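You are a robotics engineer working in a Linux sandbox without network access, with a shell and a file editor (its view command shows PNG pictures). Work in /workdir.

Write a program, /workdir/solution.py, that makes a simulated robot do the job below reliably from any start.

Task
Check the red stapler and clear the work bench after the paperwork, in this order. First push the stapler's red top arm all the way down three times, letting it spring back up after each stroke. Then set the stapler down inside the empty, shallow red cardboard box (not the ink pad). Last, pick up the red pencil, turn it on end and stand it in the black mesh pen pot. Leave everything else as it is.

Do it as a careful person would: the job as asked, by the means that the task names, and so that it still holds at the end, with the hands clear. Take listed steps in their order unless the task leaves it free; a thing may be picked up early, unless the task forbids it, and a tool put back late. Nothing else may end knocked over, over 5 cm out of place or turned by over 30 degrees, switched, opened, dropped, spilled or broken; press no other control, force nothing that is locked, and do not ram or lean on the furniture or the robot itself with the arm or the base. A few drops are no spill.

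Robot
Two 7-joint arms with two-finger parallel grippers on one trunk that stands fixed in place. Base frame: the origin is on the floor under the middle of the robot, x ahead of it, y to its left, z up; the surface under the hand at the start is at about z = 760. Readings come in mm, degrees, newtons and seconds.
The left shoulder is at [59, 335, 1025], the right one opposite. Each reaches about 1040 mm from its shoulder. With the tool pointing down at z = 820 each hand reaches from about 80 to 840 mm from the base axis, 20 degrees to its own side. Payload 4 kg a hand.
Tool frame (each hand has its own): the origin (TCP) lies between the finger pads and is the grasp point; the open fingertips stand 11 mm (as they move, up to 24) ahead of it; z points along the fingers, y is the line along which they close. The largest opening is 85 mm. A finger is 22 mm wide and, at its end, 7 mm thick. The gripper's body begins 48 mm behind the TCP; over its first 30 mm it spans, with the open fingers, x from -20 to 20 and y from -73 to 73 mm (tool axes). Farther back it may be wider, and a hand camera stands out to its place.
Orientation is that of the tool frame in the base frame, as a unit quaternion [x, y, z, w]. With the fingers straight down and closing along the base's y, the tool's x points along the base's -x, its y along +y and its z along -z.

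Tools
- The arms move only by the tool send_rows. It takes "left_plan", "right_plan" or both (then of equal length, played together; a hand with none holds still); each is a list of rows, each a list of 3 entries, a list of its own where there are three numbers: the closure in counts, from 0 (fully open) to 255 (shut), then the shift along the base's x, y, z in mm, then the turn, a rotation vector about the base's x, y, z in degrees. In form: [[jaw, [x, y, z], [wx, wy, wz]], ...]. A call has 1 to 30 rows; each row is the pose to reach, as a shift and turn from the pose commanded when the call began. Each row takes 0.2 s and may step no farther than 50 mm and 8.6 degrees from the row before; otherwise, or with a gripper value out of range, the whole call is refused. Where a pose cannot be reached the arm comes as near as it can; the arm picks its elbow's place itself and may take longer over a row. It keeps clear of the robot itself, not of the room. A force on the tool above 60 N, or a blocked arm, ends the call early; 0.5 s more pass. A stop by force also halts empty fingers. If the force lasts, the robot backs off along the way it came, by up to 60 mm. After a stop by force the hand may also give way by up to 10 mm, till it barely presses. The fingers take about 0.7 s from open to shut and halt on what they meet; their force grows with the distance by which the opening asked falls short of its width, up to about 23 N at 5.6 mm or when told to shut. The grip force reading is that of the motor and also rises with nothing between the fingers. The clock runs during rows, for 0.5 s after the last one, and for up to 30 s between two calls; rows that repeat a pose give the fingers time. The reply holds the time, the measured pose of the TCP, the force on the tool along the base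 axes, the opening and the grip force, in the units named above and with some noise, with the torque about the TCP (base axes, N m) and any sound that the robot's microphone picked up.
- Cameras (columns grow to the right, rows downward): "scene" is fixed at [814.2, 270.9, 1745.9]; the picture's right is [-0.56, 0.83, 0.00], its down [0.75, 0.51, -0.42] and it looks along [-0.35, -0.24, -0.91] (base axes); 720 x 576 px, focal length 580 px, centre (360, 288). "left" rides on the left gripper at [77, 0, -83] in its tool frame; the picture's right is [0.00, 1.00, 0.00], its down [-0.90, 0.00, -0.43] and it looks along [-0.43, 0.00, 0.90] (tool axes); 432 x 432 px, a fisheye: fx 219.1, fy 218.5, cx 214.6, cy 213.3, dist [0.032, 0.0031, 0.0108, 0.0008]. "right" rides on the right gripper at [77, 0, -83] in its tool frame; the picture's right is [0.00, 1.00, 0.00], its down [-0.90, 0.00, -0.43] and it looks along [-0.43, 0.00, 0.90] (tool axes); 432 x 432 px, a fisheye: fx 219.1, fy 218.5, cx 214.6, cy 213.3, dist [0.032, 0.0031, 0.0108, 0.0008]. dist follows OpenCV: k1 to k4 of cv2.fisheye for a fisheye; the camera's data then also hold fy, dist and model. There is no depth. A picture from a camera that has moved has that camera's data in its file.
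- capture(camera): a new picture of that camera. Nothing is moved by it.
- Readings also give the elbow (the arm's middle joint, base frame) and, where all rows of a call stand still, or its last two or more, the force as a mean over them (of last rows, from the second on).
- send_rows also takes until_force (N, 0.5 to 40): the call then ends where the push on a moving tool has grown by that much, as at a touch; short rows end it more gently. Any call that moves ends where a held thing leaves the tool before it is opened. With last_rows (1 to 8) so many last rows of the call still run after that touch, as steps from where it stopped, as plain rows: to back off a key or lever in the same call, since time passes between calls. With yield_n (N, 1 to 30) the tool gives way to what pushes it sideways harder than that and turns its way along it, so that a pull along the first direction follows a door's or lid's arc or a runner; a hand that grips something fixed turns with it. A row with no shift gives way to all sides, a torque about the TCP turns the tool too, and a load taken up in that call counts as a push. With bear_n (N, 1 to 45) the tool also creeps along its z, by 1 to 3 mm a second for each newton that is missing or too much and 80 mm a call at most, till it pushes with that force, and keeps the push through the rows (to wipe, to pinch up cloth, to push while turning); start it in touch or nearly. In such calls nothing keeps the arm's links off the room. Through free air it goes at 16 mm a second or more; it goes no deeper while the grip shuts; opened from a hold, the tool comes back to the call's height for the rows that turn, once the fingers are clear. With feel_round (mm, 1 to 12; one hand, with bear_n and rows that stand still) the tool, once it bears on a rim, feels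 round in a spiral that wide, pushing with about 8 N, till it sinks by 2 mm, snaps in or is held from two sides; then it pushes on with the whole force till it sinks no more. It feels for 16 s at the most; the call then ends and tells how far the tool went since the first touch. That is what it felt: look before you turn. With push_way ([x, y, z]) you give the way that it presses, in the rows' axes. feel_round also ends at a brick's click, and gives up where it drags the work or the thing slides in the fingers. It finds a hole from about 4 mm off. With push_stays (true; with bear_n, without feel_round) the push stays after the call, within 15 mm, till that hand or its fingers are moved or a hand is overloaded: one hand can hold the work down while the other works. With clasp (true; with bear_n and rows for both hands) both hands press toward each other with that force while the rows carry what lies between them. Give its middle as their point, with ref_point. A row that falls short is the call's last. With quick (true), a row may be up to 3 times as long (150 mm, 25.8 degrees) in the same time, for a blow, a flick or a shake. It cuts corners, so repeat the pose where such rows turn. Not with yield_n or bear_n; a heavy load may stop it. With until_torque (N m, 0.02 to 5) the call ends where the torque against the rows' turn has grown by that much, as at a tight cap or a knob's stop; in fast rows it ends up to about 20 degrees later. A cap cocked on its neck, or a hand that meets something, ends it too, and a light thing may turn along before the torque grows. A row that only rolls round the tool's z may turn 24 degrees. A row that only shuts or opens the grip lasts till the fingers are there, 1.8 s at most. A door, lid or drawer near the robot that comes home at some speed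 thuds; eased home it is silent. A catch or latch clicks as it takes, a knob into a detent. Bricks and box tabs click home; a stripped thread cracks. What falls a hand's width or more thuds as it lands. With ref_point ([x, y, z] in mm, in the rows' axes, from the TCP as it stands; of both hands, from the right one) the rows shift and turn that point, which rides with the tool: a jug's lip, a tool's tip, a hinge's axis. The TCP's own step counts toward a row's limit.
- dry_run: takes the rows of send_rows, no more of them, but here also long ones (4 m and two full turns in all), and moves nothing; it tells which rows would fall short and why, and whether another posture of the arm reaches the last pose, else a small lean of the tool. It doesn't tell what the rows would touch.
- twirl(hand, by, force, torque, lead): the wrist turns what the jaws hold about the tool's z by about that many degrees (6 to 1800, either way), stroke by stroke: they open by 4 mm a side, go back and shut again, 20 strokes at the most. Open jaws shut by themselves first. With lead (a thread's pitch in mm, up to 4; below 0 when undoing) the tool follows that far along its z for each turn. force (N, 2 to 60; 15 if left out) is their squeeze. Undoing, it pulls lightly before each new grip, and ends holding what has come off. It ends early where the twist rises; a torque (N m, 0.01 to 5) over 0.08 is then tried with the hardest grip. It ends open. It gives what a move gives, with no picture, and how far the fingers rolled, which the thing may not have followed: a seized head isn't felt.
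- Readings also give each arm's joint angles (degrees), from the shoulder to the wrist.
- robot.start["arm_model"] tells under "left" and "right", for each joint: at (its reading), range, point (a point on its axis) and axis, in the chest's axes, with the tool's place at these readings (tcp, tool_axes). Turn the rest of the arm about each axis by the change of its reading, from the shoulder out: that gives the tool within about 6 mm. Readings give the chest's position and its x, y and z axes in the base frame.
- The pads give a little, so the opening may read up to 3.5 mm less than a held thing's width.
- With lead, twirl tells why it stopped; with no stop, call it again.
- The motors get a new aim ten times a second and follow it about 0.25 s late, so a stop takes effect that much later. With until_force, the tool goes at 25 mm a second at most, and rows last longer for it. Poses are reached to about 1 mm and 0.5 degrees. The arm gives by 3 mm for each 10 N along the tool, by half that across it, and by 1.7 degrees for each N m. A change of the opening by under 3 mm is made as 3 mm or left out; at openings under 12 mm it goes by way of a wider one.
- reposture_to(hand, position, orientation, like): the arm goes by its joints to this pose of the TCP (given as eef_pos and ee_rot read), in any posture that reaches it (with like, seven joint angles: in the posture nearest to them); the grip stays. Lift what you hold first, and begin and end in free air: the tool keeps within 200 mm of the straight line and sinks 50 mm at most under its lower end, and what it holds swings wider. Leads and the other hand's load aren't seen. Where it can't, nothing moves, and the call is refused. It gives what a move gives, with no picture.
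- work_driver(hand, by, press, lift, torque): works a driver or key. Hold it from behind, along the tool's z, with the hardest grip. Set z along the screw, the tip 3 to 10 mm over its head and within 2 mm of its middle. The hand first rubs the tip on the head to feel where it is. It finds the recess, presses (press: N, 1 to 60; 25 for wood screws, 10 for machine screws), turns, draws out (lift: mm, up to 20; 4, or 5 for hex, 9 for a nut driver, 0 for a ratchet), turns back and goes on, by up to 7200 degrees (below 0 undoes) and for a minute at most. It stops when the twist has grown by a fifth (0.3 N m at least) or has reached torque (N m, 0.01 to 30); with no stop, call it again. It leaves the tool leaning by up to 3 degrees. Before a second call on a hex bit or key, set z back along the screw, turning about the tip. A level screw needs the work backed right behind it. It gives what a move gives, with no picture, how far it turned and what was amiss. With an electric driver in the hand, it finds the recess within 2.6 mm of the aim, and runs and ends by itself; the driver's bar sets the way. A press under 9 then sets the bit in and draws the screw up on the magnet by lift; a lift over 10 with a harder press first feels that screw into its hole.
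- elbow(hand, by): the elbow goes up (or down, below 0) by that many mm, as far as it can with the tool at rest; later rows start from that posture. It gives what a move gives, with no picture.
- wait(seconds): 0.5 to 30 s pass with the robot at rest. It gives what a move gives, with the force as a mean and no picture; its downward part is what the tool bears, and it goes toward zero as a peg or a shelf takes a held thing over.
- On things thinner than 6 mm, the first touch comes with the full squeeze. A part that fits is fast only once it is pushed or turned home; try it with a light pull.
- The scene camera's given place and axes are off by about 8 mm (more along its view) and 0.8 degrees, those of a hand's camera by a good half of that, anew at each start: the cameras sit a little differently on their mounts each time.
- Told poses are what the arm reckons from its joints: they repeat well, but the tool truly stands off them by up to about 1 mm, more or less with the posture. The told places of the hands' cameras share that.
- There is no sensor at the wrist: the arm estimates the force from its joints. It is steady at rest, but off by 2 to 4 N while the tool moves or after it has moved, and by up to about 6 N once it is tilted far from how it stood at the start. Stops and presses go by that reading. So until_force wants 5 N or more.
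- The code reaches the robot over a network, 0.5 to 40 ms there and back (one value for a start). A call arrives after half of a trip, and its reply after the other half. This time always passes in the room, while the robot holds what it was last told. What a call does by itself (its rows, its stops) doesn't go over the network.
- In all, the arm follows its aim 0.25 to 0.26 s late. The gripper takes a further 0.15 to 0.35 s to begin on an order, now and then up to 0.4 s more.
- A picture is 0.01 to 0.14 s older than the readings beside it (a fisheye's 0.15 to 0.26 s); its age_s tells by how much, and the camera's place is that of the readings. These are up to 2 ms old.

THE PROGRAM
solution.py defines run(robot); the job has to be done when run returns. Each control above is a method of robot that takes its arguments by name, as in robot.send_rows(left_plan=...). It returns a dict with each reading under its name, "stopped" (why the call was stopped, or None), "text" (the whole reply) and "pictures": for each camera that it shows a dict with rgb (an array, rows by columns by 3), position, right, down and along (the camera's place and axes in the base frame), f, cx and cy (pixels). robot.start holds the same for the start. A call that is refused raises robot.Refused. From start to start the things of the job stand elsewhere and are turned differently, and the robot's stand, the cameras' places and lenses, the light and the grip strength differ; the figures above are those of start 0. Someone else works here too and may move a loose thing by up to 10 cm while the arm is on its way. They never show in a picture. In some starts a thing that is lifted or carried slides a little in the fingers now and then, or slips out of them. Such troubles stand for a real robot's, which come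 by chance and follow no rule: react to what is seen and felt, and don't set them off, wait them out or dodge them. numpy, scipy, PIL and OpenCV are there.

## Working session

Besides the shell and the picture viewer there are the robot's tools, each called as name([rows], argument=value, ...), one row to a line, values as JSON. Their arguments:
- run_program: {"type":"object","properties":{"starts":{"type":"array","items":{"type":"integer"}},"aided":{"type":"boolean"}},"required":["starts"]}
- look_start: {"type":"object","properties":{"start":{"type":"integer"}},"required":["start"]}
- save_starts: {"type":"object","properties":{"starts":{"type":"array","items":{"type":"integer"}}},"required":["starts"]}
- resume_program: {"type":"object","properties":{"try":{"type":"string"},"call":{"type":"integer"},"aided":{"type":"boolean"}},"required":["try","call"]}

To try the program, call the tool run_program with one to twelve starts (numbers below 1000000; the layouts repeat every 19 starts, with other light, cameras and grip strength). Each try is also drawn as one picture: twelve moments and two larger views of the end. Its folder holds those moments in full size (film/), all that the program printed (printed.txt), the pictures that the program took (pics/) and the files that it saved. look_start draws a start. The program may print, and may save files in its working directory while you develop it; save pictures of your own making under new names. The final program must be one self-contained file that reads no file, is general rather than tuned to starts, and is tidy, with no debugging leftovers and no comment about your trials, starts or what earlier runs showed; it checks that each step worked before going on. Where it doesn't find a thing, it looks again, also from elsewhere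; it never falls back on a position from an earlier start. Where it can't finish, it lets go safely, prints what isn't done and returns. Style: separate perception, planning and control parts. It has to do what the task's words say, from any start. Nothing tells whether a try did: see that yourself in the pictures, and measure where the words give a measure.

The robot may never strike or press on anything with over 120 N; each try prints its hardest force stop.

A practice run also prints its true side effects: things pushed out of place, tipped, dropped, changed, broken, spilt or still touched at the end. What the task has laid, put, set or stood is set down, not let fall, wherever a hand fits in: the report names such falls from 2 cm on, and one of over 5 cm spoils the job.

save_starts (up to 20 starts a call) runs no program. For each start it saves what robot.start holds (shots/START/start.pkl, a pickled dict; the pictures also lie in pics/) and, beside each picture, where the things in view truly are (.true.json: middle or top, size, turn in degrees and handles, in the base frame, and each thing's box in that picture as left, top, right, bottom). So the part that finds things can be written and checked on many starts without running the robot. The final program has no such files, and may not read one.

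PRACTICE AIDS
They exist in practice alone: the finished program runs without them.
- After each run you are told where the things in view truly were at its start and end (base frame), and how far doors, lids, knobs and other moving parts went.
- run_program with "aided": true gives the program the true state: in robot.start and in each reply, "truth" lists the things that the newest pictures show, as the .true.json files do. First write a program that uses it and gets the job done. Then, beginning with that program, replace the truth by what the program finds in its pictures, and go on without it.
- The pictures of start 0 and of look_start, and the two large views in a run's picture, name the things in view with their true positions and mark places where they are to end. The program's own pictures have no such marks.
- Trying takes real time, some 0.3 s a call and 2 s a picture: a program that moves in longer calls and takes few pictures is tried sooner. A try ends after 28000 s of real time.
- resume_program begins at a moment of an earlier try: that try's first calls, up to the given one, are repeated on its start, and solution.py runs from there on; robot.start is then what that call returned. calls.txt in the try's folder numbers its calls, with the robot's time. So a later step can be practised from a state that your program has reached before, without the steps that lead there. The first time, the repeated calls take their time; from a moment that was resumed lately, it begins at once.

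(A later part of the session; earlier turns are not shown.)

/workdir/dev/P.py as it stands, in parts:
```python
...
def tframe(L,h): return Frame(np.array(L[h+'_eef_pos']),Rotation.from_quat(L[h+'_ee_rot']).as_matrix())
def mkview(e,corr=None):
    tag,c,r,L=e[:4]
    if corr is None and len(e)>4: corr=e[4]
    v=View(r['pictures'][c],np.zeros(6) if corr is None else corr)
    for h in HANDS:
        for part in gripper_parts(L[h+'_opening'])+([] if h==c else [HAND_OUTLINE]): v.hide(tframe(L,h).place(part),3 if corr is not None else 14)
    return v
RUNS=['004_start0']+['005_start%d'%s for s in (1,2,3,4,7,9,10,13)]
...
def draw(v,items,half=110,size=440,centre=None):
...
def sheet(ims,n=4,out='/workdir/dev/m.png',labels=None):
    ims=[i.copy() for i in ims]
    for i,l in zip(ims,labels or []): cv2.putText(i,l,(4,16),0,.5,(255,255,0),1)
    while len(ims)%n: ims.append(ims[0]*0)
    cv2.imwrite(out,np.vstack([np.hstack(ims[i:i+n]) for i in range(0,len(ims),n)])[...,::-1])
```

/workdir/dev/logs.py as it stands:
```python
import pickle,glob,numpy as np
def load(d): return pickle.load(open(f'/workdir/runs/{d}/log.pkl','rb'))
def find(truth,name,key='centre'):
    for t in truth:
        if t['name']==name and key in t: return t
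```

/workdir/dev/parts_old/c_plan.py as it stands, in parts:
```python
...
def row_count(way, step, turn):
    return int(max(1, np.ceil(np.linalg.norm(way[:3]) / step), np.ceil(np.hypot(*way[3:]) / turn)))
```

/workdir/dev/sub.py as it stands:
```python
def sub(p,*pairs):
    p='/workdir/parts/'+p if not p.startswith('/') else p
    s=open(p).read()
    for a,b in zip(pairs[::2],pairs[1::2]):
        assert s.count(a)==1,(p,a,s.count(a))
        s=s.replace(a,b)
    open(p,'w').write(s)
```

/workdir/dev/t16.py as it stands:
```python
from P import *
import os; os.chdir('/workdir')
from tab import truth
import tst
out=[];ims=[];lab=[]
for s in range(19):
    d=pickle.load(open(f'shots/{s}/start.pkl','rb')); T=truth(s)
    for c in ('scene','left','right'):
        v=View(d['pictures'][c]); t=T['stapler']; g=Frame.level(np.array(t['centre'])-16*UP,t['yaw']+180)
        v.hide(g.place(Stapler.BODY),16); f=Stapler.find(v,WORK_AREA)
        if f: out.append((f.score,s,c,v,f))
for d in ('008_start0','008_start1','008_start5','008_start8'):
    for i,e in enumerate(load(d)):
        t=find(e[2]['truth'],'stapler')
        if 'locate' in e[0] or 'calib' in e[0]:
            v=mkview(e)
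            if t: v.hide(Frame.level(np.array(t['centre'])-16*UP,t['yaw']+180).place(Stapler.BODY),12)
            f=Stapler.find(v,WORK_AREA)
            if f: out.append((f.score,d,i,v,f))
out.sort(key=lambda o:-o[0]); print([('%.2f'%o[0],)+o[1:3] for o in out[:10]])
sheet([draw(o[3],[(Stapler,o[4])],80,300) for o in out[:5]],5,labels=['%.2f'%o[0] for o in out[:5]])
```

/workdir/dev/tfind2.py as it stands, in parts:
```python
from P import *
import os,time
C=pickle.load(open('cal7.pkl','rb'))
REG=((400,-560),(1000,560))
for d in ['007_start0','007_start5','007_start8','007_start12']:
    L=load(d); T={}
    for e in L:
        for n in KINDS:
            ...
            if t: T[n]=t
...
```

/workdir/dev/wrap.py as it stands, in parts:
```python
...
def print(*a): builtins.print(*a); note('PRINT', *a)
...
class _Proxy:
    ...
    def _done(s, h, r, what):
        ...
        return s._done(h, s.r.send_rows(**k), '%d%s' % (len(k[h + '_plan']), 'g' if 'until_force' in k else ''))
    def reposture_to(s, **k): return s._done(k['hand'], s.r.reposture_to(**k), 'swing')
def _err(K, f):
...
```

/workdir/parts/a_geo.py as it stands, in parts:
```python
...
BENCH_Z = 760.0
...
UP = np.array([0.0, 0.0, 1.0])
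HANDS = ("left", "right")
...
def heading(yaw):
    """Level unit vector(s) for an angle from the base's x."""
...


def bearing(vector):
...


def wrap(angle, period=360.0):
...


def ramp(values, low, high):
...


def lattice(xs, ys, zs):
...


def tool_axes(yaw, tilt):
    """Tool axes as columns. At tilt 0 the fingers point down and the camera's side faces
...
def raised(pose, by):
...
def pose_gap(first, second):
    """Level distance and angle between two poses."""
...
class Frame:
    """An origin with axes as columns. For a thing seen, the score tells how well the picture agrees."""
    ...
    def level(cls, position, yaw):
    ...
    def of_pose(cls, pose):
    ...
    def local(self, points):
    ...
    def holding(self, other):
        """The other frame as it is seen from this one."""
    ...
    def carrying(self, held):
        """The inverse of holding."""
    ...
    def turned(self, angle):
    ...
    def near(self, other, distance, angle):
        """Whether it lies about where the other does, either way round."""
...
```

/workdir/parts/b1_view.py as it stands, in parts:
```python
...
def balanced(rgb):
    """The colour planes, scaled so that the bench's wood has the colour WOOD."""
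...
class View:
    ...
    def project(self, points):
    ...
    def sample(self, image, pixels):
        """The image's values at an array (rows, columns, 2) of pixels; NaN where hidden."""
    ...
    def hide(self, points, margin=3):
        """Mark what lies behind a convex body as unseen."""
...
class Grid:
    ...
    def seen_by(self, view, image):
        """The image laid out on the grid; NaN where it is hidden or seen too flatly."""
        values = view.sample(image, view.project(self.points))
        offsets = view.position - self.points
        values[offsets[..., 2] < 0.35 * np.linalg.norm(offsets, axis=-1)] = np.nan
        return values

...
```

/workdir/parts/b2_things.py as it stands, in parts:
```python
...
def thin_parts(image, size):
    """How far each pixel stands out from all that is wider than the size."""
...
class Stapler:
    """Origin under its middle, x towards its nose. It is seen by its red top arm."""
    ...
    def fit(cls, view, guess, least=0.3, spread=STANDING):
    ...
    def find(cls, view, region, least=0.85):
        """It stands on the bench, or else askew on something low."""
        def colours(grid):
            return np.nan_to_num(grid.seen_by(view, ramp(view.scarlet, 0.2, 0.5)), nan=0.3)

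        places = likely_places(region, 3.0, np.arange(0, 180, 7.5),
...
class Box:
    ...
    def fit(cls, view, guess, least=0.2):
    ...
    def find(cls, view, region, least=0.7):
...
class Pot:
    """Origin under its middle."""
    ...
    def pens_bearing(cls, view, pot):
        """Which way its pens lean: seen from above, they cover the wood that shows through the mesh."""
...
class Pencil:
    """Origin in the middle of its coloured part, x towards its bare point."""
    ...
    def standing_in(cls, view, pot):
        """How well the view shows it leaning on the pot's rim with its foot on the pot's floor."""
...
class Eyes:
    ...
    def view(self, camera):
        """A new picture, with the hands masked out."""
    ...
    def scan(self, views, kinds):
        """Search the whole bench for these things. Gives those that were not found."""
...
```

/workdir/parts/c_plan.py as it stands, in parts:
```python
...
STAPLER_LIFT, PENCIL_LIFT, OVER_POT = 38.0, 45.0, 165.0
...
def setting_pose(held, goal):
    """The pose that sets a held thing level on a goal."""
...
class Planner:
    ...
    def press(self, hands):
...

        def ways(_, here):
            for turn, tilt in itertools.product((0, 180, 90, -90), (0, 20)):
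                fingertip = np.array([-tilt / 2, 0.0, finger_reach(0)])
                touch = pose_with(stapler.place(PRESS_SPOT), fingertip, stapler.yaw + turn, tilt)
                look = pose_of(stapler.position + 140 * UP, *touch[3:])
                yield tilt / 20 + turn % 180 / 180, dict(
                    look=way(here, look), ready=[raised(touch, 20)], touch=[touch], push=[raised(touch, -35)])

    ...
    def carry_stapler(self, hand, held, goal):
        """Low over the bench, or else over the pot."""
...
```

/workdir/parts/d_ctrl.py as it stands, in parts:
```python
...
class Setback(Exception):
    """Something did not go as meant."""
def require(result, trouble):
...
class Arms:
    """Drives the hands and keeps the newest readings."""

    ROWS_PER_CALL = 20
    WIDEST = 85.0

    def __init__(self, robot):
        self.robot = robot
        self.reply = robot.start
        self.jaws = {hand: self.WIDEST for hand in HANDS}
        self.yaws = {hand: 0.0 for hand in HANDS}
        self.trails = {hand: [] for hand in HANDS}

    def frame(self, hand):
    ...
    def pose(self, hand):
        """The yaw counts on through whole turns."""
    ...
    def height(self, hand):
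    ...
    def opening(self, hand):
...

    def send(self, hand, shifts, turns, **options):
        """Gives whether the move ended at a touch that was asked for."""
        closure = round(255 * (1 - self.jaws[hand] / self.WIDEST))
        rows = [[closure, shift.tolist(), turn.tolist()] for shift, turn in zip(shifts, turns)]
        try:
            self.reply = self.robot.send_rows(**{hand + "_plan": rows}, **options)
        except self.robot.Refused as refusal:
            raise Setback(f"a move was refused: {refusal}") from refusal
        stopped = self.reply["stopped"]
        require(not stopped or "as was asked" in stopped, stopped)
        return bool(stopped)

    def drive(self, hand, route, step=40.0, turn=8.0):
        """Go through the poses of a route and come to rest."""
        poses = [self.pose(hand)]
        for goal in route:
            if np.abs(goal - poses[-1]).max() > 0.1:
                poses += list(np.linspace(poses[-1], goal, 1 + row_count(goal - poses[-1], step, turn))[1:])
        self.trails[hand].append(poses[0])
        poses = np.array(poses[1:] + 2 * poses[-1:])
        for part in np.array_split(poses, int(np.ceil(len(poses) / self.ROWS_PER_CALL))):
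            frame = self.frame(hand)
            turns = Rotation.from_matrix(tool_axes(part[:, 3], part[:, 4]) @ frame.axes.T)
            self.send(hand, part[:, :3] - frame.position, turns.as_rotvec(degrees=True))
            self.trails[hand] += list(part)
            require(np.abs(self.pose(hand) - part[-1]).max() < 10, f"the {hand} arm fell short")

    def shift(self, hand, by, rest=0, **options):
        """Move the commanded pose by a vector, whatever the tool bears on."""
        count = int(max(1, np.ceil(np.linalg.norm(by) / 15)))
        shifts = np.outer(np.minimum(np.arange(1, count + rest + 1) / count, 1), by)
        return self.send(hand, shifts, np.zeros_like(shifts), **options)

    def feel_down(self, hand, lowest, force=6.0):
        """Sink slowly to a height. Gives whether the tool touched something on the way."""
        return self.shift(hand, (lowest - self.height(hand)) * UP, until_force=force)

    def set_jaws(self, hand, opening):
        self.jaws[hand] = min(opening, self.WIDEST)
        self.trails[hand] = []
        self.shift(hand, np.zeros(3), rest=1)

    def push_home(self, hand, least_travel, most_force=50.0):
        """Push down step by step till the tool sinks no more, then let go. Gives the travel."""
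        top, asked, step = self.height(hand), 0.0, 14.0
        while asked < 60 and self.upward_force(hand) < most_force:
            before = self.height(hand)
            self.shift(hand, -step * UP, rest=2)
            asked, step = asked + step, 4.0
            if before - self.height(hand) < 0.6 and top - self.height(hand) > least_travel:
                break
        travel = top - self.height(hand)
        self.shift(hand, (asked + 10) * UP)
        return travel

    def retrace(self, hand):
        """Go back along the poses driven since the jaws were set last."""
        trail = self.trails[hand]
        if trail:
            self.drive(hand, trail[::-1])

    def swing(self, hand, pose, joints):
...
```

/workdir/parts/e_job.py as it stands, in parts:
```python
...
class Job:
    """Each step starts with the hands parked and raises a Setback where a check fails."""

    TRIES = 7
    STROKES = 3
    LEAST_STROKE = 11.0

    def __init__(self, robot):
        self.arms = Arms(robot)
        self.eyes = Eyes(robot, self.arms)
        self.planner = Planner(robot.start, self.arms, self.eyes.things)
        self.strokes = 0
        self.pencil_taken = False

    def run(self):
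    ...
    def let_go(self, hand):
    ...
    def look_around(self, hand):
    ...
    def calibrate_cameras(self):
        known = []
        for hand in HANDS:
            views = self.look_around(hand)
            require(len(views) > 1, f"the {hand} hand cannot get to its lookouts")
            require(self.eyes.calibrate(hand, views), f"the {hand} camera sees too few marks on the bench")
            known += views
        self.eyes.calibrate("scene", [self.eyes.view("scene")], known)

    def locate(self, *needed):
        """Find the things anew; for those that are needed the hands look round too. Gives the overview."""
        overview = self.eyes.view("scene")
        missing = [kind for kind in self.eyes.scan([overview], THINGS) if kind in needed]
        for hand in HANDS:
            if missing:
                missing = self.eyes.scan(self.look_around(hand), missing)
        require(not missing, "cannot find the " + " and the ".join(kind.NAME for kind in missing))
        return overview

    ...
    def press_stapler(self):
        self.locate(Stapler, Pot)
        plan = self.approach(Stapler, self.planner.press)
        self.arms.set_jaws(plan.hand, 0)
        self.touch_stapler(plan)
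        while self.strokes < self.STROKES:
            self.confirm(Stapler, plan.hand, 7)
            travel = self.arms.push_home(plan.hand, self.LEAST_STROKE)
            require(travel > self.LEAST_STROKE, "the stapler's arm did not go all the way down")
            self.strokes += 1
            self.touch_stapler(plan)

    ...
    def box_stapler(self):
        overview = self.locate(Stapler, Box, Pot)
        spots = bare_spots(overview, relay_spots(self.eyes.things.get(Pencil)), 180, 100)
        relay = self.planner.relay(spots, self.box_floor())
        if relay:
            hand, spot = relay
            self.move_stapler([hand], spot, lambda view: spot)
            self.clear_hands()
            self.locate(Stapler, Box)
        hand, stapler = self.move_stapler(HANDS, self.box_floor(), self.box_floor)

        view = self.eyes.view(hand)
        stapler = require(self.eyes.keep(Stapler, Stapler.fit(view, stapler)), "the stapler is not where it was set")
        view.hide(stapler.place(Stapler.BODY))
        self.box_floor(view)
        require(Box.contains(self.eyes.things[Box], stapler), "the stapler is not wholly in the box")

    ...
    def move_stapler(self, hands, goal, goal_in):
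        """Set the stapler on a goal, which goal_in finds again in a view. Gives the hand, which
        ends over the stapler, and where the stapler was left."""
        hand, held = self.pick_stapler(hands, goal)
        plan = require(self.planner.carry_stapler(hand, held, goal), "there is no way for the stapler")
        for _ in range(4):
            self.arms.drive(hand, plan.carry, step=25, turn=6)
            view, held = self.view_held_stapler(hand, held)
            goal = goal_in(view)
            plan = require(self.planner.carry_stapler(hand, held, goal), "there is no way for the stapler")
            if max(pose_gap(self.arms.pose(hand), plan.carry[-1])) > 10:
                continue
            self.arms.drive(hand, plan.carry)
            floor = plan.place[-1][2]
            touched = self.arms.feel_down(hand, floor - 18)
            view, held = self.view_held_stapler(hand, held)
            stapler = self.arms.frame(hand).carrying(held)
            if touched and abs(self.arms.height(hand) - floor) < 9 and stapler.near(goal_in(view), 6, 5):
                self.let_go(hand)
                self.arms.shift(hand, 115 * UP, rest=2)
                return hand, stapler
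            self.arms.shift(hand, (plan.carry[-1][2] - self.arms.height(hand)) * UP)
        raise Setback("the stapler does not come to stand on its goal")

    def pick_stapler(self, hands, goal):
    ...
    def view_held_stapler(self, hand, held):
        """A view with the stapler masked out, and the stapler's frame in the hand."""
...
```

View /workdir/dev/m.png

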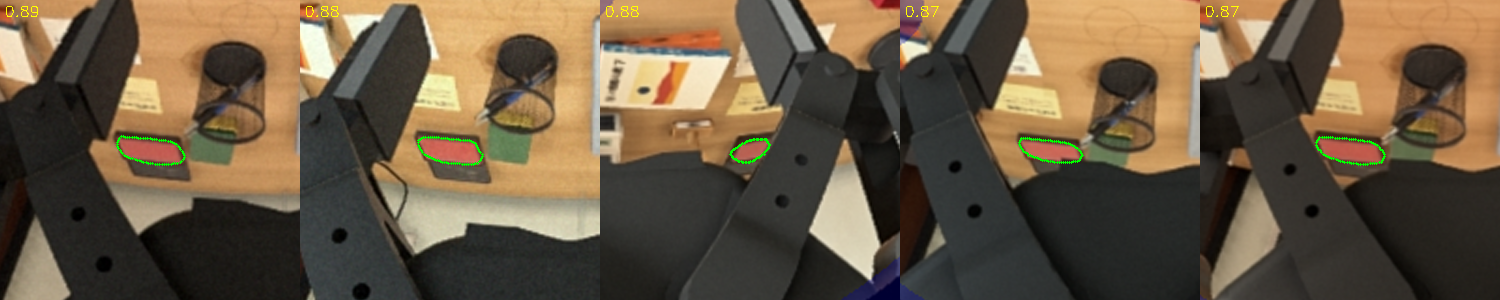

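```bash
cd /workdir/dev && python - <<'EOF'
from sub import sub
sub('b2_things.py',
'''            return np.nan_to_num(grid.seen_by(view, ramp(view.scarlet, 0.2, 0.5)), nan=0.3)
''','''            coloured = ramp(view.crimson, 0.0, 0.25) - ramp(view.crimson, 0.55, 0.68)
            return np.nan_to_num(grid.seen_by(view, coloured), nan=0.3)
''')
sub('b1_view.py','offsets[..., 2] < 0.35 *','offsets[..., 2] < 0.5 *')
EOF
python tst.py | cut -c1-190; python t16.py; python tfind2.py | grep -c WRONG;  python tfind2.py | grep "0\.[6-9][0-9] WRONG"; python tcal.py 2>&1 | tail -30 | cut -c1-150
```

```text
hover          n= 56 fit min 0.66 p10 0.78 med 0.92 bias [ 0.  -0.8 -0.7] max [3.3 5.1 5.  0.9] | find min 0.68 p10 0.79 med 0.93 flips 0 max [3. 5. 1.]
hover/box      n= 11 fit min 0.66 p10 0.67 med 0.86 bias [-0.5  0.2  1.8] max [5.4 1.3 4.  1. ] | find min 0.77 p10 0.77 med 0.87 flips 0 max [4. 1. 7.]
near           n= 97 fit min 0.00 p10 0.80 med 0.91 bias [ 0.2 -0.1 -0.4] max [3.5 4.4 6.  2.6] | find min 0.00 p10 0.00 med 0.00 flips 0 max [0. 0. 0.]
near/box       n= 12 fit min 0.83 p10 0.85 med 0.90 bias [1.1 0.7 1.7] max [1.6 1.7 4.3 0.8] | find min 0.00 p10 0.00 med 0.00 flips 0 max [0. 0. 0.]
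scene          n= 18 fit min 0.19 p10 0.86 med 0.95 bias [ 0.3  0.7 -0.2] max [ 7.1 23.1  0.4 17.7] | find min 0.81 p10 0.91 med 0.96 flips 0 max [ 7. 23.  0.]
scene-raw      n= 33 fit min 0.00 p10 0.00 med 0.00 bias [0. 0. 0.] max [0. 0. 0. 0.] | find min 0.70 p10 0.76 med 0.90 flips 1 max [22. 23. 13.]
scene-raw/box  n= 17 fit min 0.00 p10 0.00 med 0.00 bias [0. 0. 0.] max [0. 0. 0. 0.] | find min 0.00 p10 0.71 med 0.82 flips 5 max [234. 206.  15.]
scene/box      n=  9 fit min 0.77 p10 0.77 med 0.82 bias [ 1.8 -0.2  0.4] max [2.  1.3 0.5 0.6] | find min 0.73 p10 0.73 med 0.78 flips 2 max [4. 3. 4.]
[('0.92', 7, 'right'), ('0.89', 4, 'right'), ('0.88', 4, 'left'), ('0.88', 0, 'left'), ('0.84', 6, 'right'), ('0.84', 18, 'left'), ('0.59', 0, 'right'), ('0.57', 1, 'left'), ('0.55', 8, 'left'), ('0.54', 2, 'right')]
36
0 c1 r  | 0.62 WRONG 502       | 0.08 WRONG 474       | 0.86  1.1  0.6  0.7  | 0.56  0.8 -0.7  0.0 
0 c2 r  | 0.62 WRONG 494       | 0.00 WRONG 794       | 0.41 WRONG 25        | 0.87  2.0 -1.4  0.0 
0 c4 r  | 0.53 -4.2 -6.4  1.4  | 0.06 WRONG 496       | 0.99 WRONG 179       | 0.31 WRONG 377      
0 parked s  | 0.91 WRONG 17        | 0.96  7.6  9.7 -0.5  | 0.95 13.2 -7.2  0.3  | 0.90 -11.9 -4.1  0.0
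5 c2 r  | 0.79 WRONG 167       | 0.15 WRONG 150       | 0.87 -0.3  0.5 -0.3  | 0.91  0.5  1.7  0.0 
5 parked s  | 0.98 -0.4 14.2 -0.1  | 0.86 WRONG 15        | 0.79 -13.3  4.9  0.1 | 0.86 14.2 -0.4  0.0 
8 c2 l  | 0.81 WRONG 167       | 0.52 -0.9 -0.7 -0.2  | 0.81 -3.6  0.5  0.6  | 0.81  0.0  0.3  0.0 
12 c2 l  | 0.66 WRONG 435       | 0.14 -0.4 -0.1 -0.1  | 0.92 -1.4 -0.6  0.5  | 0.84  0.2 -0.2  0.0 
12 c4 l  | 0.10 WRONG 173       | 0.82  0.1 -0.6 -0.0  | 0.93 WRONG 179       | 0.33 WRONG 401      
12 parked s  | 0.91 WRONG 17        | 0.96 WRONG 17        | 0.93 WRONG 19        | 0.88 WRONG 17       
007_start0 left [-1.2   0.44 -0.28 -0.51 -0.02 -0.42] 331 567 0.9s
Traceback (most recent call last):
  File "/workdir/dev/tcal.py", line 16, in <module>
    im=cv2.remap(v.rgb,v.project(g@R.T+p).astype('f4'),None,1); im=(255*(im/255)**.6).astype('u1')
                 ^^^^^
AttributeError: 'View' object has no attribute 'rgb'
```

```bash
cd /workdir/dev && python - <<'EOF'
from sub import sub
sub('d_ctrl.py',
'''    ROWS_PER_CALL = 20
    WIDEST''','''    WIDEST''',
'''        stopped = self.reply["stopped"]
        require(not stopped or "as was asked" in stopped, stopped)
        return bool(stopped)

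    def drive(self, hand, route, step=40.0, turn=8.0):
        """Go through the poses of a route and come to rest."""
        poses = [self.pose(hand)]
        for goal in route:
            if np.abs(goal - poses[-1]).max() > 0.1:
                poses += list(np.linspace(poses[-1], goal, 1 + row_count(goal - poses[-1], step, turn))[1:])
        self.trails[hand].append(poses[0])
        poses = np.array(poses[1:] + 2 * poses[-1:])
        for part in np.array_split(poses, int(np.ceil(len(poses) / self.ROWS_PER_CALL))):
            frame = self.frame(hand)
            turns = Rotation.from_matrix(tool_axes(part[:, 3], part[:, 4]) @ frame.axes.T)
            self.send(hand, part[:, :3] - frame.position, turns.as_rotvec(degrees=True))
            self.trails[hand] += list(part)
            require(np.abs(self.pose(hand) - part[-1]).max() < 10, f"the {hand} arm fell short")
''','''        stopped = self.reply["stopped"]
        if stopped and "as was asked" not in stopped:
            self.reply = self.robot.wait(seconds=0.5)
            raise Setback(stopped)
        return bool(stopped)

    def calls(self, hand, route, step, turn, rows):
        """A route cut into calls of so many rows at most. It ends at rest."""
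        poses = [self.pose(hand)]
        for goal in route:
            if np.abs(goal - poses[-1]).max() > 0.1:
                poses += list(np.linspace(poses[-1], goal, 1 + row_count(goal - poses[-1], step, turn))[1:])
        poses = np.array(poses[1:] + 2 * poses[-1:])
        return np.array_split(poses, int(np.ceil(len(poses) / rows)))

    def play(self, hand, poses):
        frame = self.frame(hand)
        turns = Rotation.from_matrix(tool_axes(poses[:, 3], poses[:, 4]) @ frame.axes.T)
        self.trails[hand].append(self.pose(hand))
        self.send(hand, poses[:, :3] - frame.position, turns.as_rotvec(degrees=True))
        self.trails[hand] += list(poses[:-1])
        require(np.abs(self.pose(hand) - poses[-1]).max() < 10, f"the {hand} arm fell short")

    def drive(self, hand, route, step=40.0, turn=8.0):
        for poses in self.calls(hand, route, step, turn, 20):
            self.play(hand, poses)

    def carry(self, hand, route):
        """Drive in short calls, so that a thing which sinks in the fingers is not dragged far.
        Gives whether the fingers kept their grip to the end."""
        for poses in self.calls(hand, route, 16.0, 7.0, 2):
            if not self.keeps_grip(hand):
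                break
            self.play(hand, poses)
        return self.keeps_grip(hand)
''',
'''        self.trails = {hand: [] for hand in HANDS}
''','''        self.grips = dict(self.jaws)
        self.trails = {hand: [] for hand in HANDS}
''',
'''    def send(self''','''    def keeps_grip(self, hand):
        return abs(self.opening(hand) - self.grips[hand]) < 1.2

    def accept_grip(self, hand):
        """From here on the fingers should stay as they stand now."""
        self.grips[hand] = self.opening(hand)

    def send(self''',
'''        self.shift(hand, np.zeros(3), rest=1)
''','''        self.shift(hand, np.zeros(3), rest=1)
        self.accept_grip(hand)
''',
'''        while asked < 60 and''','''        while asked < 40 and''',
'''        """Go back along the poses driven since the jaws were set last."""
        trail = self.trails[hand]
        if trail:
            self.drive(hand, trail[::-1])
''','''        """Go back along the poses driven since the jaws were set last, while they keep their grip."""
        self.carry(hand, self.trails[hand][::-1])
''')
sub('c_plan.py',
'''        def ways(_, here):
            for turn, climb in itertools.product((0, 180), (0, 115)):
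                place = setting_pose(held, goal.turned(turn))
                over = raised(place, BENCH_Z + STAPLER_LIFT - goal.position[2])
                yield climb / 20, dict(carry=[raised(here, climb), raised(over, climb), over], place=[place])
''','''        def over(frame):
            return setting_pose(held, Frame.level([*frame.position[:2], BENCH_Z + STAPLER_LIFT], frame.yaw))

        def ways(_, here):
            first = over(Frame.of_pose(here).carrying(held))
            for turn, climb in itertools.product((0, 180), (0, 115)):
                last = over(goal.turned(turn))
                yield climb / 20, dict(carry=[raised(first, climb), raised(last, climb), last],
                                       place=[setting_pose(held, goal.turned(turn))])
''')
sub('e_job.py',
'''    TRIES = 7
    STROKES = 3
    LEAST_STROKE = 11.0
''','''    TRIES = 10
    STROKES = 3
    LEAST_STROKE, MOST_STROKE = 11.0, 22.0
''',
'''        for hand in HANDS:
            if missing:
                missing = self.eyes.scan(self.look_around(hand), missing)
''','''        if missing:
            missing = self.eyes.scan([view for hand in HANDS for view in self.look_around(hand)], missing)
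''',
'''            require(travel > self.LEAST_STROKE, "the stapler's arm did not go all the way down")
''','''            require(self.LEAST_STROKE < travel < self.MOST_STROKE, "the push was no full stroke of the stapler's arm")
''',
'''        plan = require(self.planner.carry_stapler(hand, held, goal), "there is no way for the stapler")
        for _ in range(4):
            self.arms.drive(hand, plan.carry, step=25, turn=6)
            view, held = self.view_held_stapler(hand, held)
            goal = goal_in(view)
            plan = require(self.planner.carry_stapler(hand, held, goal), "there is no way for the stapler")
            if max(pose_gap(self.arms.pose(hand), plan.carry[-1])) > 10:
                continue
            self.arms.drive(hand, plan.carry)
            floor = plan.place[-1][2]
            touched = self.arms.feel_down(hand, floor - 18)
            view, held = self.view_held_stapler(hand, held)
            stapler = self.arms.frame(hand).carrying(held)
            if touched and abs(self.arms.height(hand) - floor) < 9 and stapler.near(goal_in(view), 6, 5):
                self.let_go(hand)
                self.arms.shift(hand, 115 * UP, rest=2)
                return hand, stapler
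            self.arms.shift(hand, (plan.carry[-1][2] - self.arms.height(hand)) * UP)
        raise Setback("the stapler does not come to stand on its goal")
''','''        for _ in range(10):
            plan = require(self.planner.carry_stapler(hand, held, goal), "there is no way for the stapler")
            aimed = max(pose_gap(self.arms.pose(hand), plan.carry[-1])) < 10
            arrived = self.arms.carry(hand, plan.carry)
            touched = aimed and arrived and self.arms.feel_down(hand, plan.place[-1][2] - 18)
            view, held = self.view_held_stapler(hand, held)
            if arrived:
                goal = goal_in(view)
            stapler = self.arms.frame(hand).carrying(held)
            if touched and abs(stapler.position[2] - goal.position[2]) < 9 and stapler.near(goal, 6, 5):
                self.let_go(hand)
                self.arms.shift(hand, 115 * UP, rest=2)
                return hand, stapler
        raise Setback("the stapler does not come to stand on its goal")
''',
'''        view.hide(stapler.place(Stapler.BODY))
        return view, tool.holding(stapler)
''','''        require(stapler.local(tool.position)[2] < 45, "the stapler has slid down in the fingers")
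        self.arms.accept_grip(hand)
        view.hide(stapler.place(Stapler.BODY))
        return view, tool.holding(stapler)
''')
sub('/workdir/dev/wrap.py','''    def reposture_to(''','''    def wait(s, **k): return s._done('left', s.r.wait(**k), 'wait')
    def reposture_to(''')
EOF
cat > t17.py <<'EOF'
from P import *
ims=[];lab=[]
for s in (0,1,5,8):
    L=load(f'008_start{s}'); k=0
    for i,e in enumerate(L):
        if e[0]=='pot_pencil/look_into_pot':
            k+=1
            if k==1: continue
            v=mkview(e); pot=Pot.fit(v,Frame(*e[5]['pen pot'])); t=find(e[2]['truth'],'pencil')
            print(s,i,t)
            ims.append(draw(v,[(Pot,pot)],70,400)); lab.append('%d %.2f'%(s,Pencil.standing_in(v,pot)))
            m=ramp(thin_parts(v.crimson,13),.1,.3)*ramp(v.crimson,.1,.3); v.picture=dict(rgb=np.dstack([m*255]*3).astype(np.uint8)); ims.append(draw(v,[(Pot,pot)],70,400)); lab.append('')
sheet(ims,4,labels=lab)
EOF
python t17.py
```

```text
0 42 {'name': 'pencil', 'centre': [833.0, 166.0, 837.0], 'size': [172.0, 8.0, 8.0], 'yaw': -173.0, 'tilt': 58, 'foot_top_z': [762.0, 912.0]}
0 44 {'name': 'pencil', 'centre': [833.0, 166.0, 837.0], 'size': [172.0, 8.0, 8.0], 'yaw': -173.0, 'tilt': 58, 'foot_top_z': [762.0, 912.0]}
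1 40 {'name': 'pencil', 'centre': [873.0, 171.0, 838.0], 'size': [172.0, 8.0, 8.0], 'yaw': 122.0, 'tilt': 86, 'foot_top_z': [763.0, 913.0]}
5 27 {'name': 'pencil', 'centre': [880.0, 167.0, 838.0], 'size': [172.0, 8.0, 8.0], 'yaw': 18.0, 'tilt': 73, 'foot_top_z': [763.0, 913.0]}
8 27 {'name': 'pencil', 'centre': [849.0, 159.0, 850.0], 'size': [172.0, 8.0, 8.0], 'yaw': 24.0, 'tilt': 85, 'foot_top_z': [764.0, 936.0]}
```

View /workdir/dev/m.png

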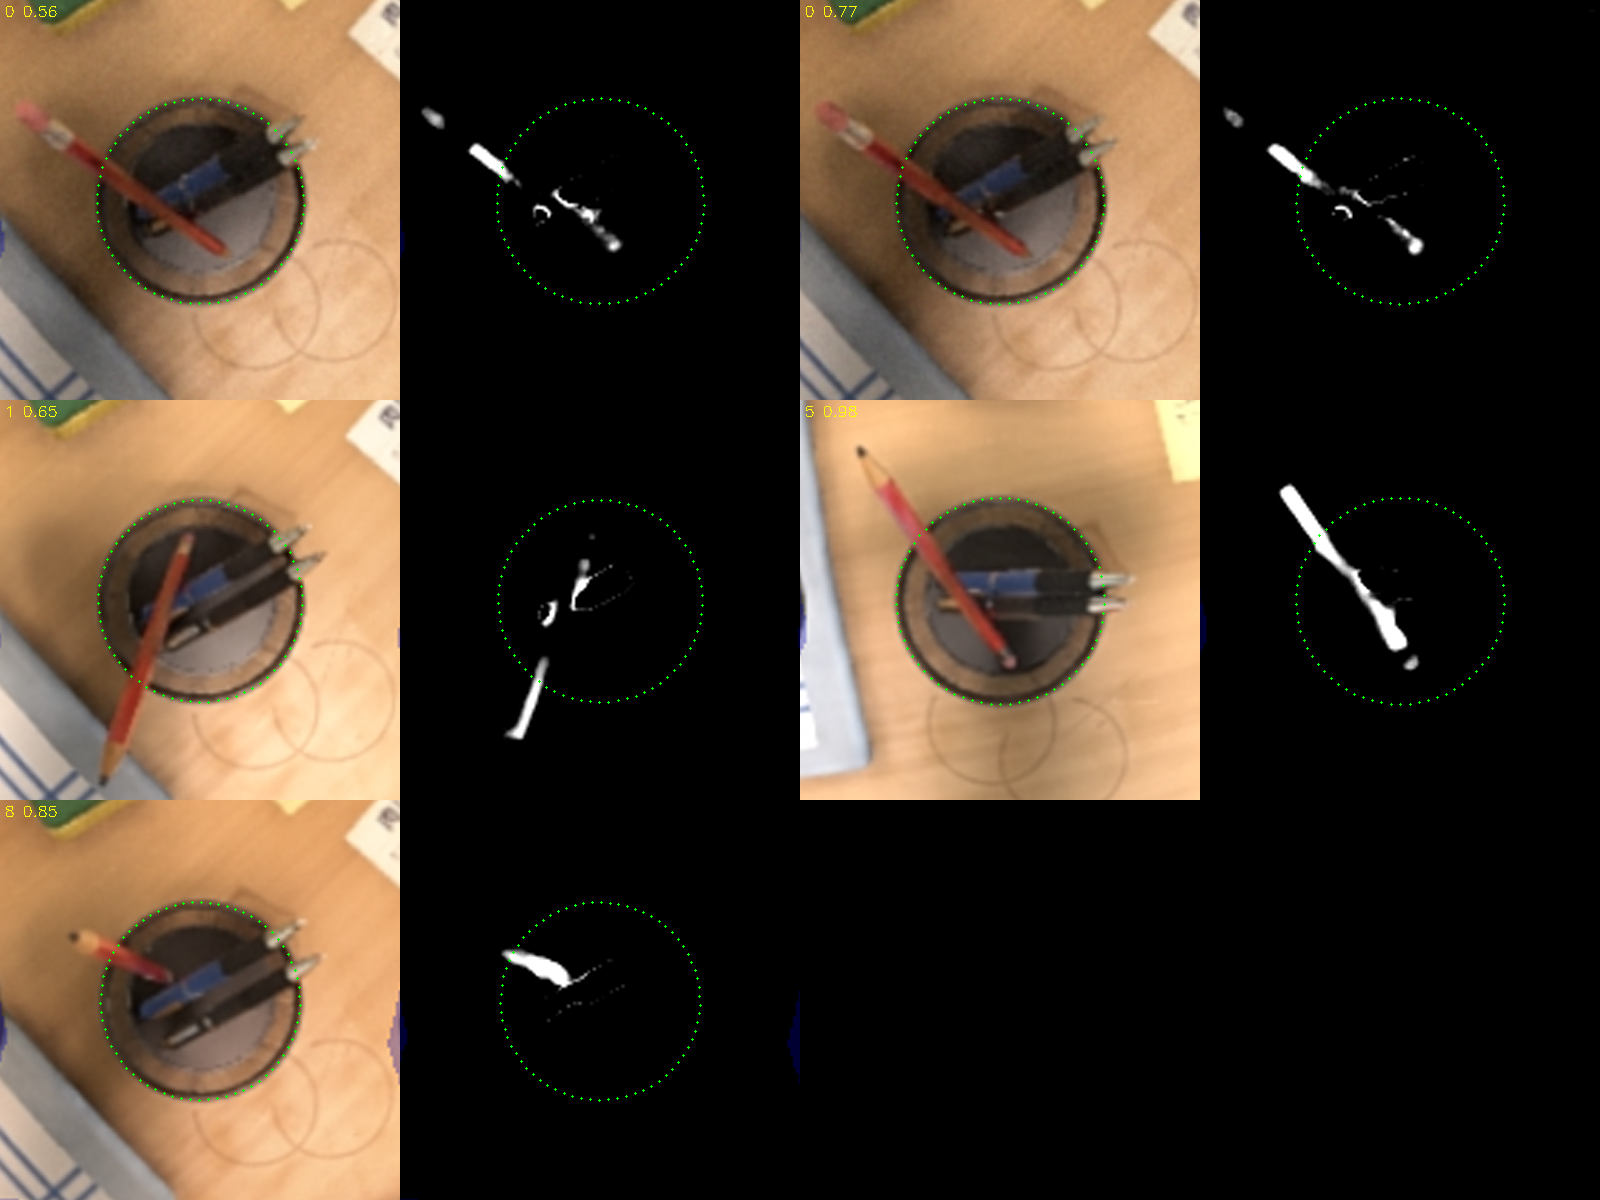

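```bash
cd /workdir/dev && grep -h "pens" ../runs/008_*/notes.txt; cat > t17.py <<'EOF'
from P import *
ims=[];lab=[]
for s in (0,1,5,8):
    L=load(f'008_start{s}'); k=0; row=[]
    for i,e in enumerate(L):
        if e[0] in('pot_pencil/look_into_pot','pot_pencil/aim_pencil','pot_pencil/lower_pencil') and len(row)<4:
            v=mkview(e); pot=Pot.fit(v,Frame(*e[5]['pen pot']))
            if not row: print(s,[(t['centre'],t['yaw'],t['tilt']) for t in e[2]['truth'] if t['name']=='pen'],pot.position,Pot.pens_bearing(v,pot), bearing(tframe(e[3],e[1]).axes[:,1])+90)
            row.append(draw(v,[],100 if row else 70,400,v.project(pot.position+(110 if row else 60)*UP))); lab.append('%d %s'%(s,e[0][11:]))
    ims+=row
sheet(ims,4,labels=lab)
EOF
python t17.py
```

```text
     pens 50
     pens 265
     pens 60
     pens 265
0 [([808.0, 146.0, 825.0], -100.0, 78), ([825.0, 142.0, 824.0], -104.0, 58)] [820.61 148.22 760.  ] 50.0 -43.83936962587009
1 [([858.0, 146.0, 825.0], -100.0, 78), ([875.0, 142.0, 824.0], -104.0, 58)] [871.   148.92 760.  ] 265.0 -42.835943139390366
5 [([858.0, 146.0, 825.0], -100.0, 78), ([875.0, 142.0, 824.0], -104.0, 58)] [871.18 147.88 760.  ] 60.0 -42.393813271575794
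8 [([808.0, 146.0, 825.0], -100.0, 78), ([825.0, 142.0, 824.0], -104.0, 58)] [820.61 148.58 760.  ] 265.0 -43.9391662485439
```

View /workdir/dev/m.png

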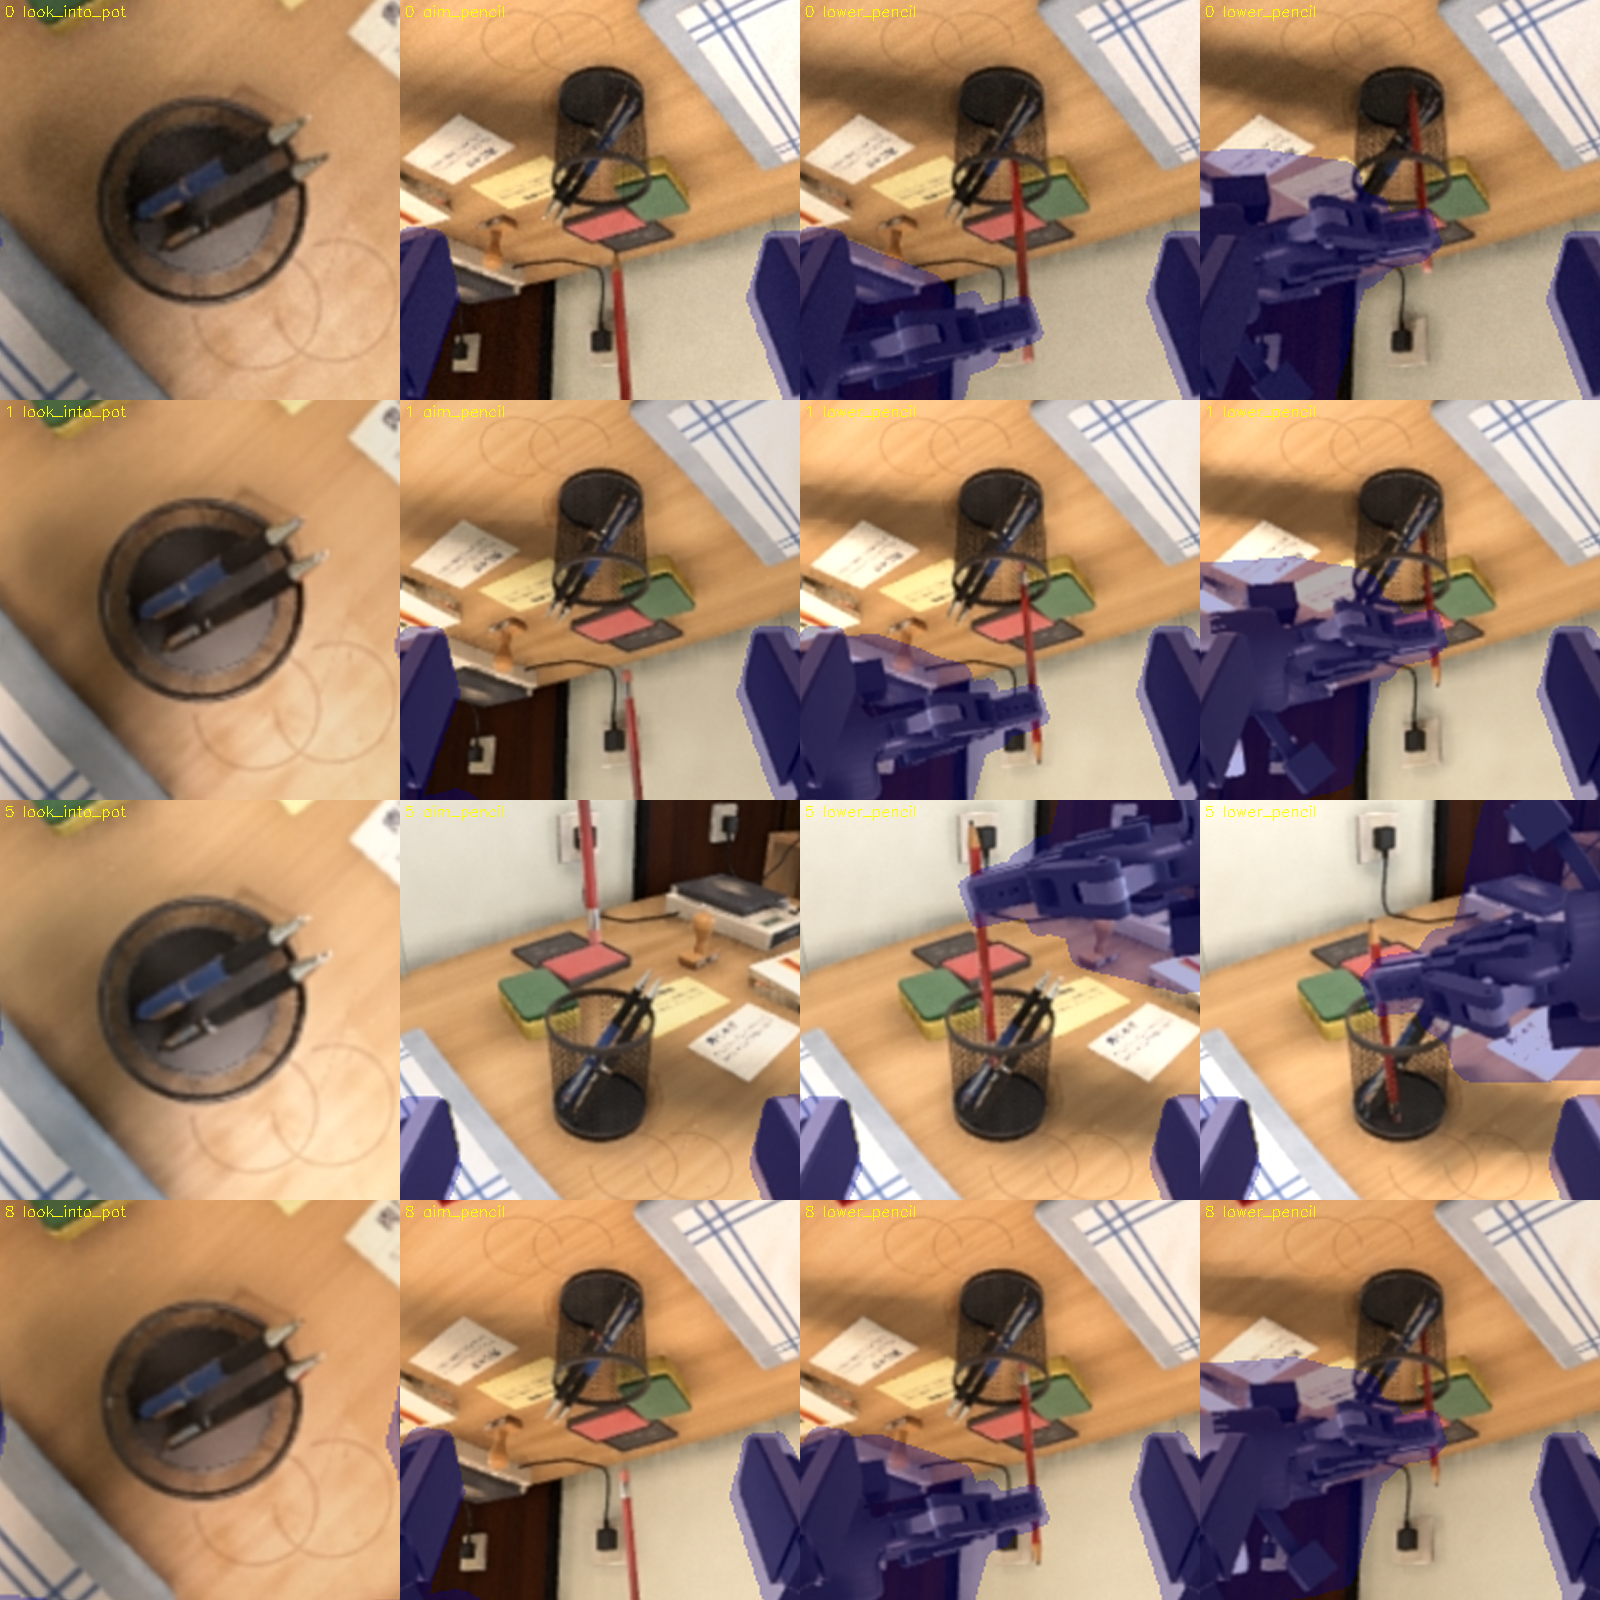

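```bash
cd /workdir/dev && cat > t18.py <<'EOF'
from P import *
C=pickle.load(open('cal.pkl','rb'))
views=[]
for d in RUNS+['008_start%d'%s for s in (0,1,5,8)]:
    k=0
    for i,e in enumerate(load(d)):
        if e[0] in('pot_top','pot_pencil/look_into_pot'):
            corr=e[4] if len(e)>4 else C.get((d,e[1])); corr=corr if len(corr)==6 else corr[0]
            v=mkview(e,corr); t=find(e[2]['truth'],'pen pot','top') or find(e[2]['truth'],'pen pot'); c=t.get('top') or t['centre']
            pot=Pot.fit(v,Frame.level([*c[:2],760],0)); views.append((d,k,v,pot)); k+=1
B=np.arange(0,360,5.)
for d,k,v,pot in views:
    r,g,b=balanced(v.picture['rgb']); out=''
    gap=wrap(B[:,None]-B)
    for im,radii in ((v.brightness,np.arange(31,37)),(r-b,np.arange(31,37)),(np.log(r-b+.08),np.arange(31,37)),(np.log(r-b+.08),np.arange(31,50))):
        ring=pot.position+Pot.HEIGHT*UP+radii[:,None,None]*heading(B)
        p=np.nan_to_num(v.sample(im,v.project(ring))).mean(0)
        ker=(np.abs(gap)<=15)/7-((np.abs(gap)>=30)&(np.abs(gap)<=45))/8
        s=-ker@p; j=s.argmax(); out+=' | %3.0f %.2f/%.2f'%(B[j],s[j],s[np.abs(gap[j])>40].max())
    res=''
    for lo,hi in ((.35,.5),(.4,.55)):
        red=(r-g)/(r+.06)
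        feet=lattice(np.arange(-33,34,6),np.arange(-33,34,6),(4,)); feet=feet[np.hypot(feet[:,0],feet[:,1])<36][:,None]
        ways=34*heading(B)+98*UP-feet; ways/=np.linalg.norm(ways,axis=2,keepdims=True)
        pts=pot.position+feet[:,:,None]+ways[:,:,None]*np.arange(70,146,4.)[:,None]
        m=v.sample(ramp(red,lo,hi).astype('f4'),v.project(pts.reshape(-1,*pts.shape[2:]))); res+=' %.2f'%np.nan_to_num(m).mean(1).max()
    print(d,k,'%.2f'%pot.score,out,'| standing %.2f'%Pencil.standing_in(v,pot),res)
EOF
python t18.py
```

```text
004_start0 0 0.80  | 255 0.38/0.32 | 255 0.08/0.05 | 255 0.40/0.17 | 260 0.21/0.19 | standing 0.02  0.01 0.00
005_start1 0 0.81  | 260 0.41/0.33 | 255 0.09/0.06 | 255 0.42/0.19 | 260 0.25/0.18 | standing 0.01  0.02 0.00
005_start2 0 0.77  | 185 0.39/0.28 | 260 0.06/0.05 | 255 0.30/0.18 | 260 0.20/0.19 | standing 0.03  0.00 0.00
005_start3 0 0.89  | 290 0.35/0.29 | 255 0.07/0.05 | 255 0.37/0.17 | 260 0.26/0.17 | standing 0.04  0.00 0.00
005_start4 0 0.76  | 260 0.33/0.31 | 255 0.08/0.05 | 255 0.45/0.19 | 260 0.33/0.18 | standing 0.04  0.00 0.00
005_start4 1 0.77  | 180 0.34/0.33 | 255 0.09/0.06 | 255 0.47/0.23 | 260 0.33/0.22 | standing 0.02  0.00 0.00
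005_start7 0 0.62  | 255 0.35/0.28 | 255 0.08/0.05 | 255 0.40/0.16 | 260 0.25/0.19 | standing 0.03  0.00 0.00
005_start9 0 0.87  | 260 0.27/0.16 | 255 0.11/0.03 | 255 0.56/0.10 | 260 0.41/0.12 | standing 0.03  0.00 0.00
005_start10 0 0.53  | 260 0.46/0.17 | 255 0.12/0.05 | 255 0.59/0.15 | 260 0.44/0.19 | standing 0.02  0.00 0.00
005_start10 1 0.70  | 260 0.41/0.19 | 255 0.12/0.05 | 255 0.58/0.17 | 260 0.42/0.18 | standing 0.02  0.00 0.00
005_start13 0 0.56  | 255 0.44/0.16 | 255 0.15/0.06 | 255 0.76/0.25 | 255 0.66/0.15 | standing 0.01  0.00 0.00
008_start0 0 0.87  | 255 0.46/0.27 | 255 0.12/0.04 | 255 0.48/0.14 | 255 0.26/0.15 | standing 0.04  0.00 0.00
008_start0 1 0.86  | 270 0.63/0.44 | 270 0.14/0.11 | 265 0.64/0.40 | 270 0.35/0.26 | standing 0.56  0.96 0.78
008_start0 2 0.85  | 270 0.60/0.48 | 265 0.13/0.13 | 265 0.61/0.46 | 270 0.33/0.30 | standing 0.77  0.99 0.89
008_start1 0 0.85  | 255 0.44/0.30 | 255 0.12/0.05 | 255 0.47/0.19 | 260 0.28/0.14 | standing 0.04  0.01 0.00
008_start1 1 0.82  | 255 0.49/0.36 |  60 0.13/0.12 | 255 0.50/0.40 |  60 0.29/0.25 | standing 0.65  1.00 0.97
008_start5 0 0.89  | 255 0.45/0.28 | 255 0.13/0.05 | 255 0.59/0.21 | 255 0.34/0.15 | standing 0.02  0.00 0.00
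008_start5 1 0.86  | 275 0.31/0.23 |   5 0.10/0.10 | 265 0.54/0.30 | 270 0.31/0.18 | standing 0.98  0.97 0.74
008_start8 0 0.87  | 255 0.40/0.17 | 255 0.13/0.04 | 255 0.50/0.15 | 255 0.28/0.16 | standing 0.01  0.00 0.00
008_start8 1 0.81  | 255 0.40/0.34 | 255 0.13/0.12 | 255 0.48/0.37 |  60 0.30/0.27 | standing 0.86  0.99 0.89/workdir/dev/t18.py:15: RuntimeWarning: invalid value encountered in log
  for im,radii in ((v.brightness,np.arange(31,37)),(r-b,np.arange(31,37)),(np.log(r-b+.08),np.arange(31,37)),(np.log(r-b+.08),np.arange(31,50))):
```

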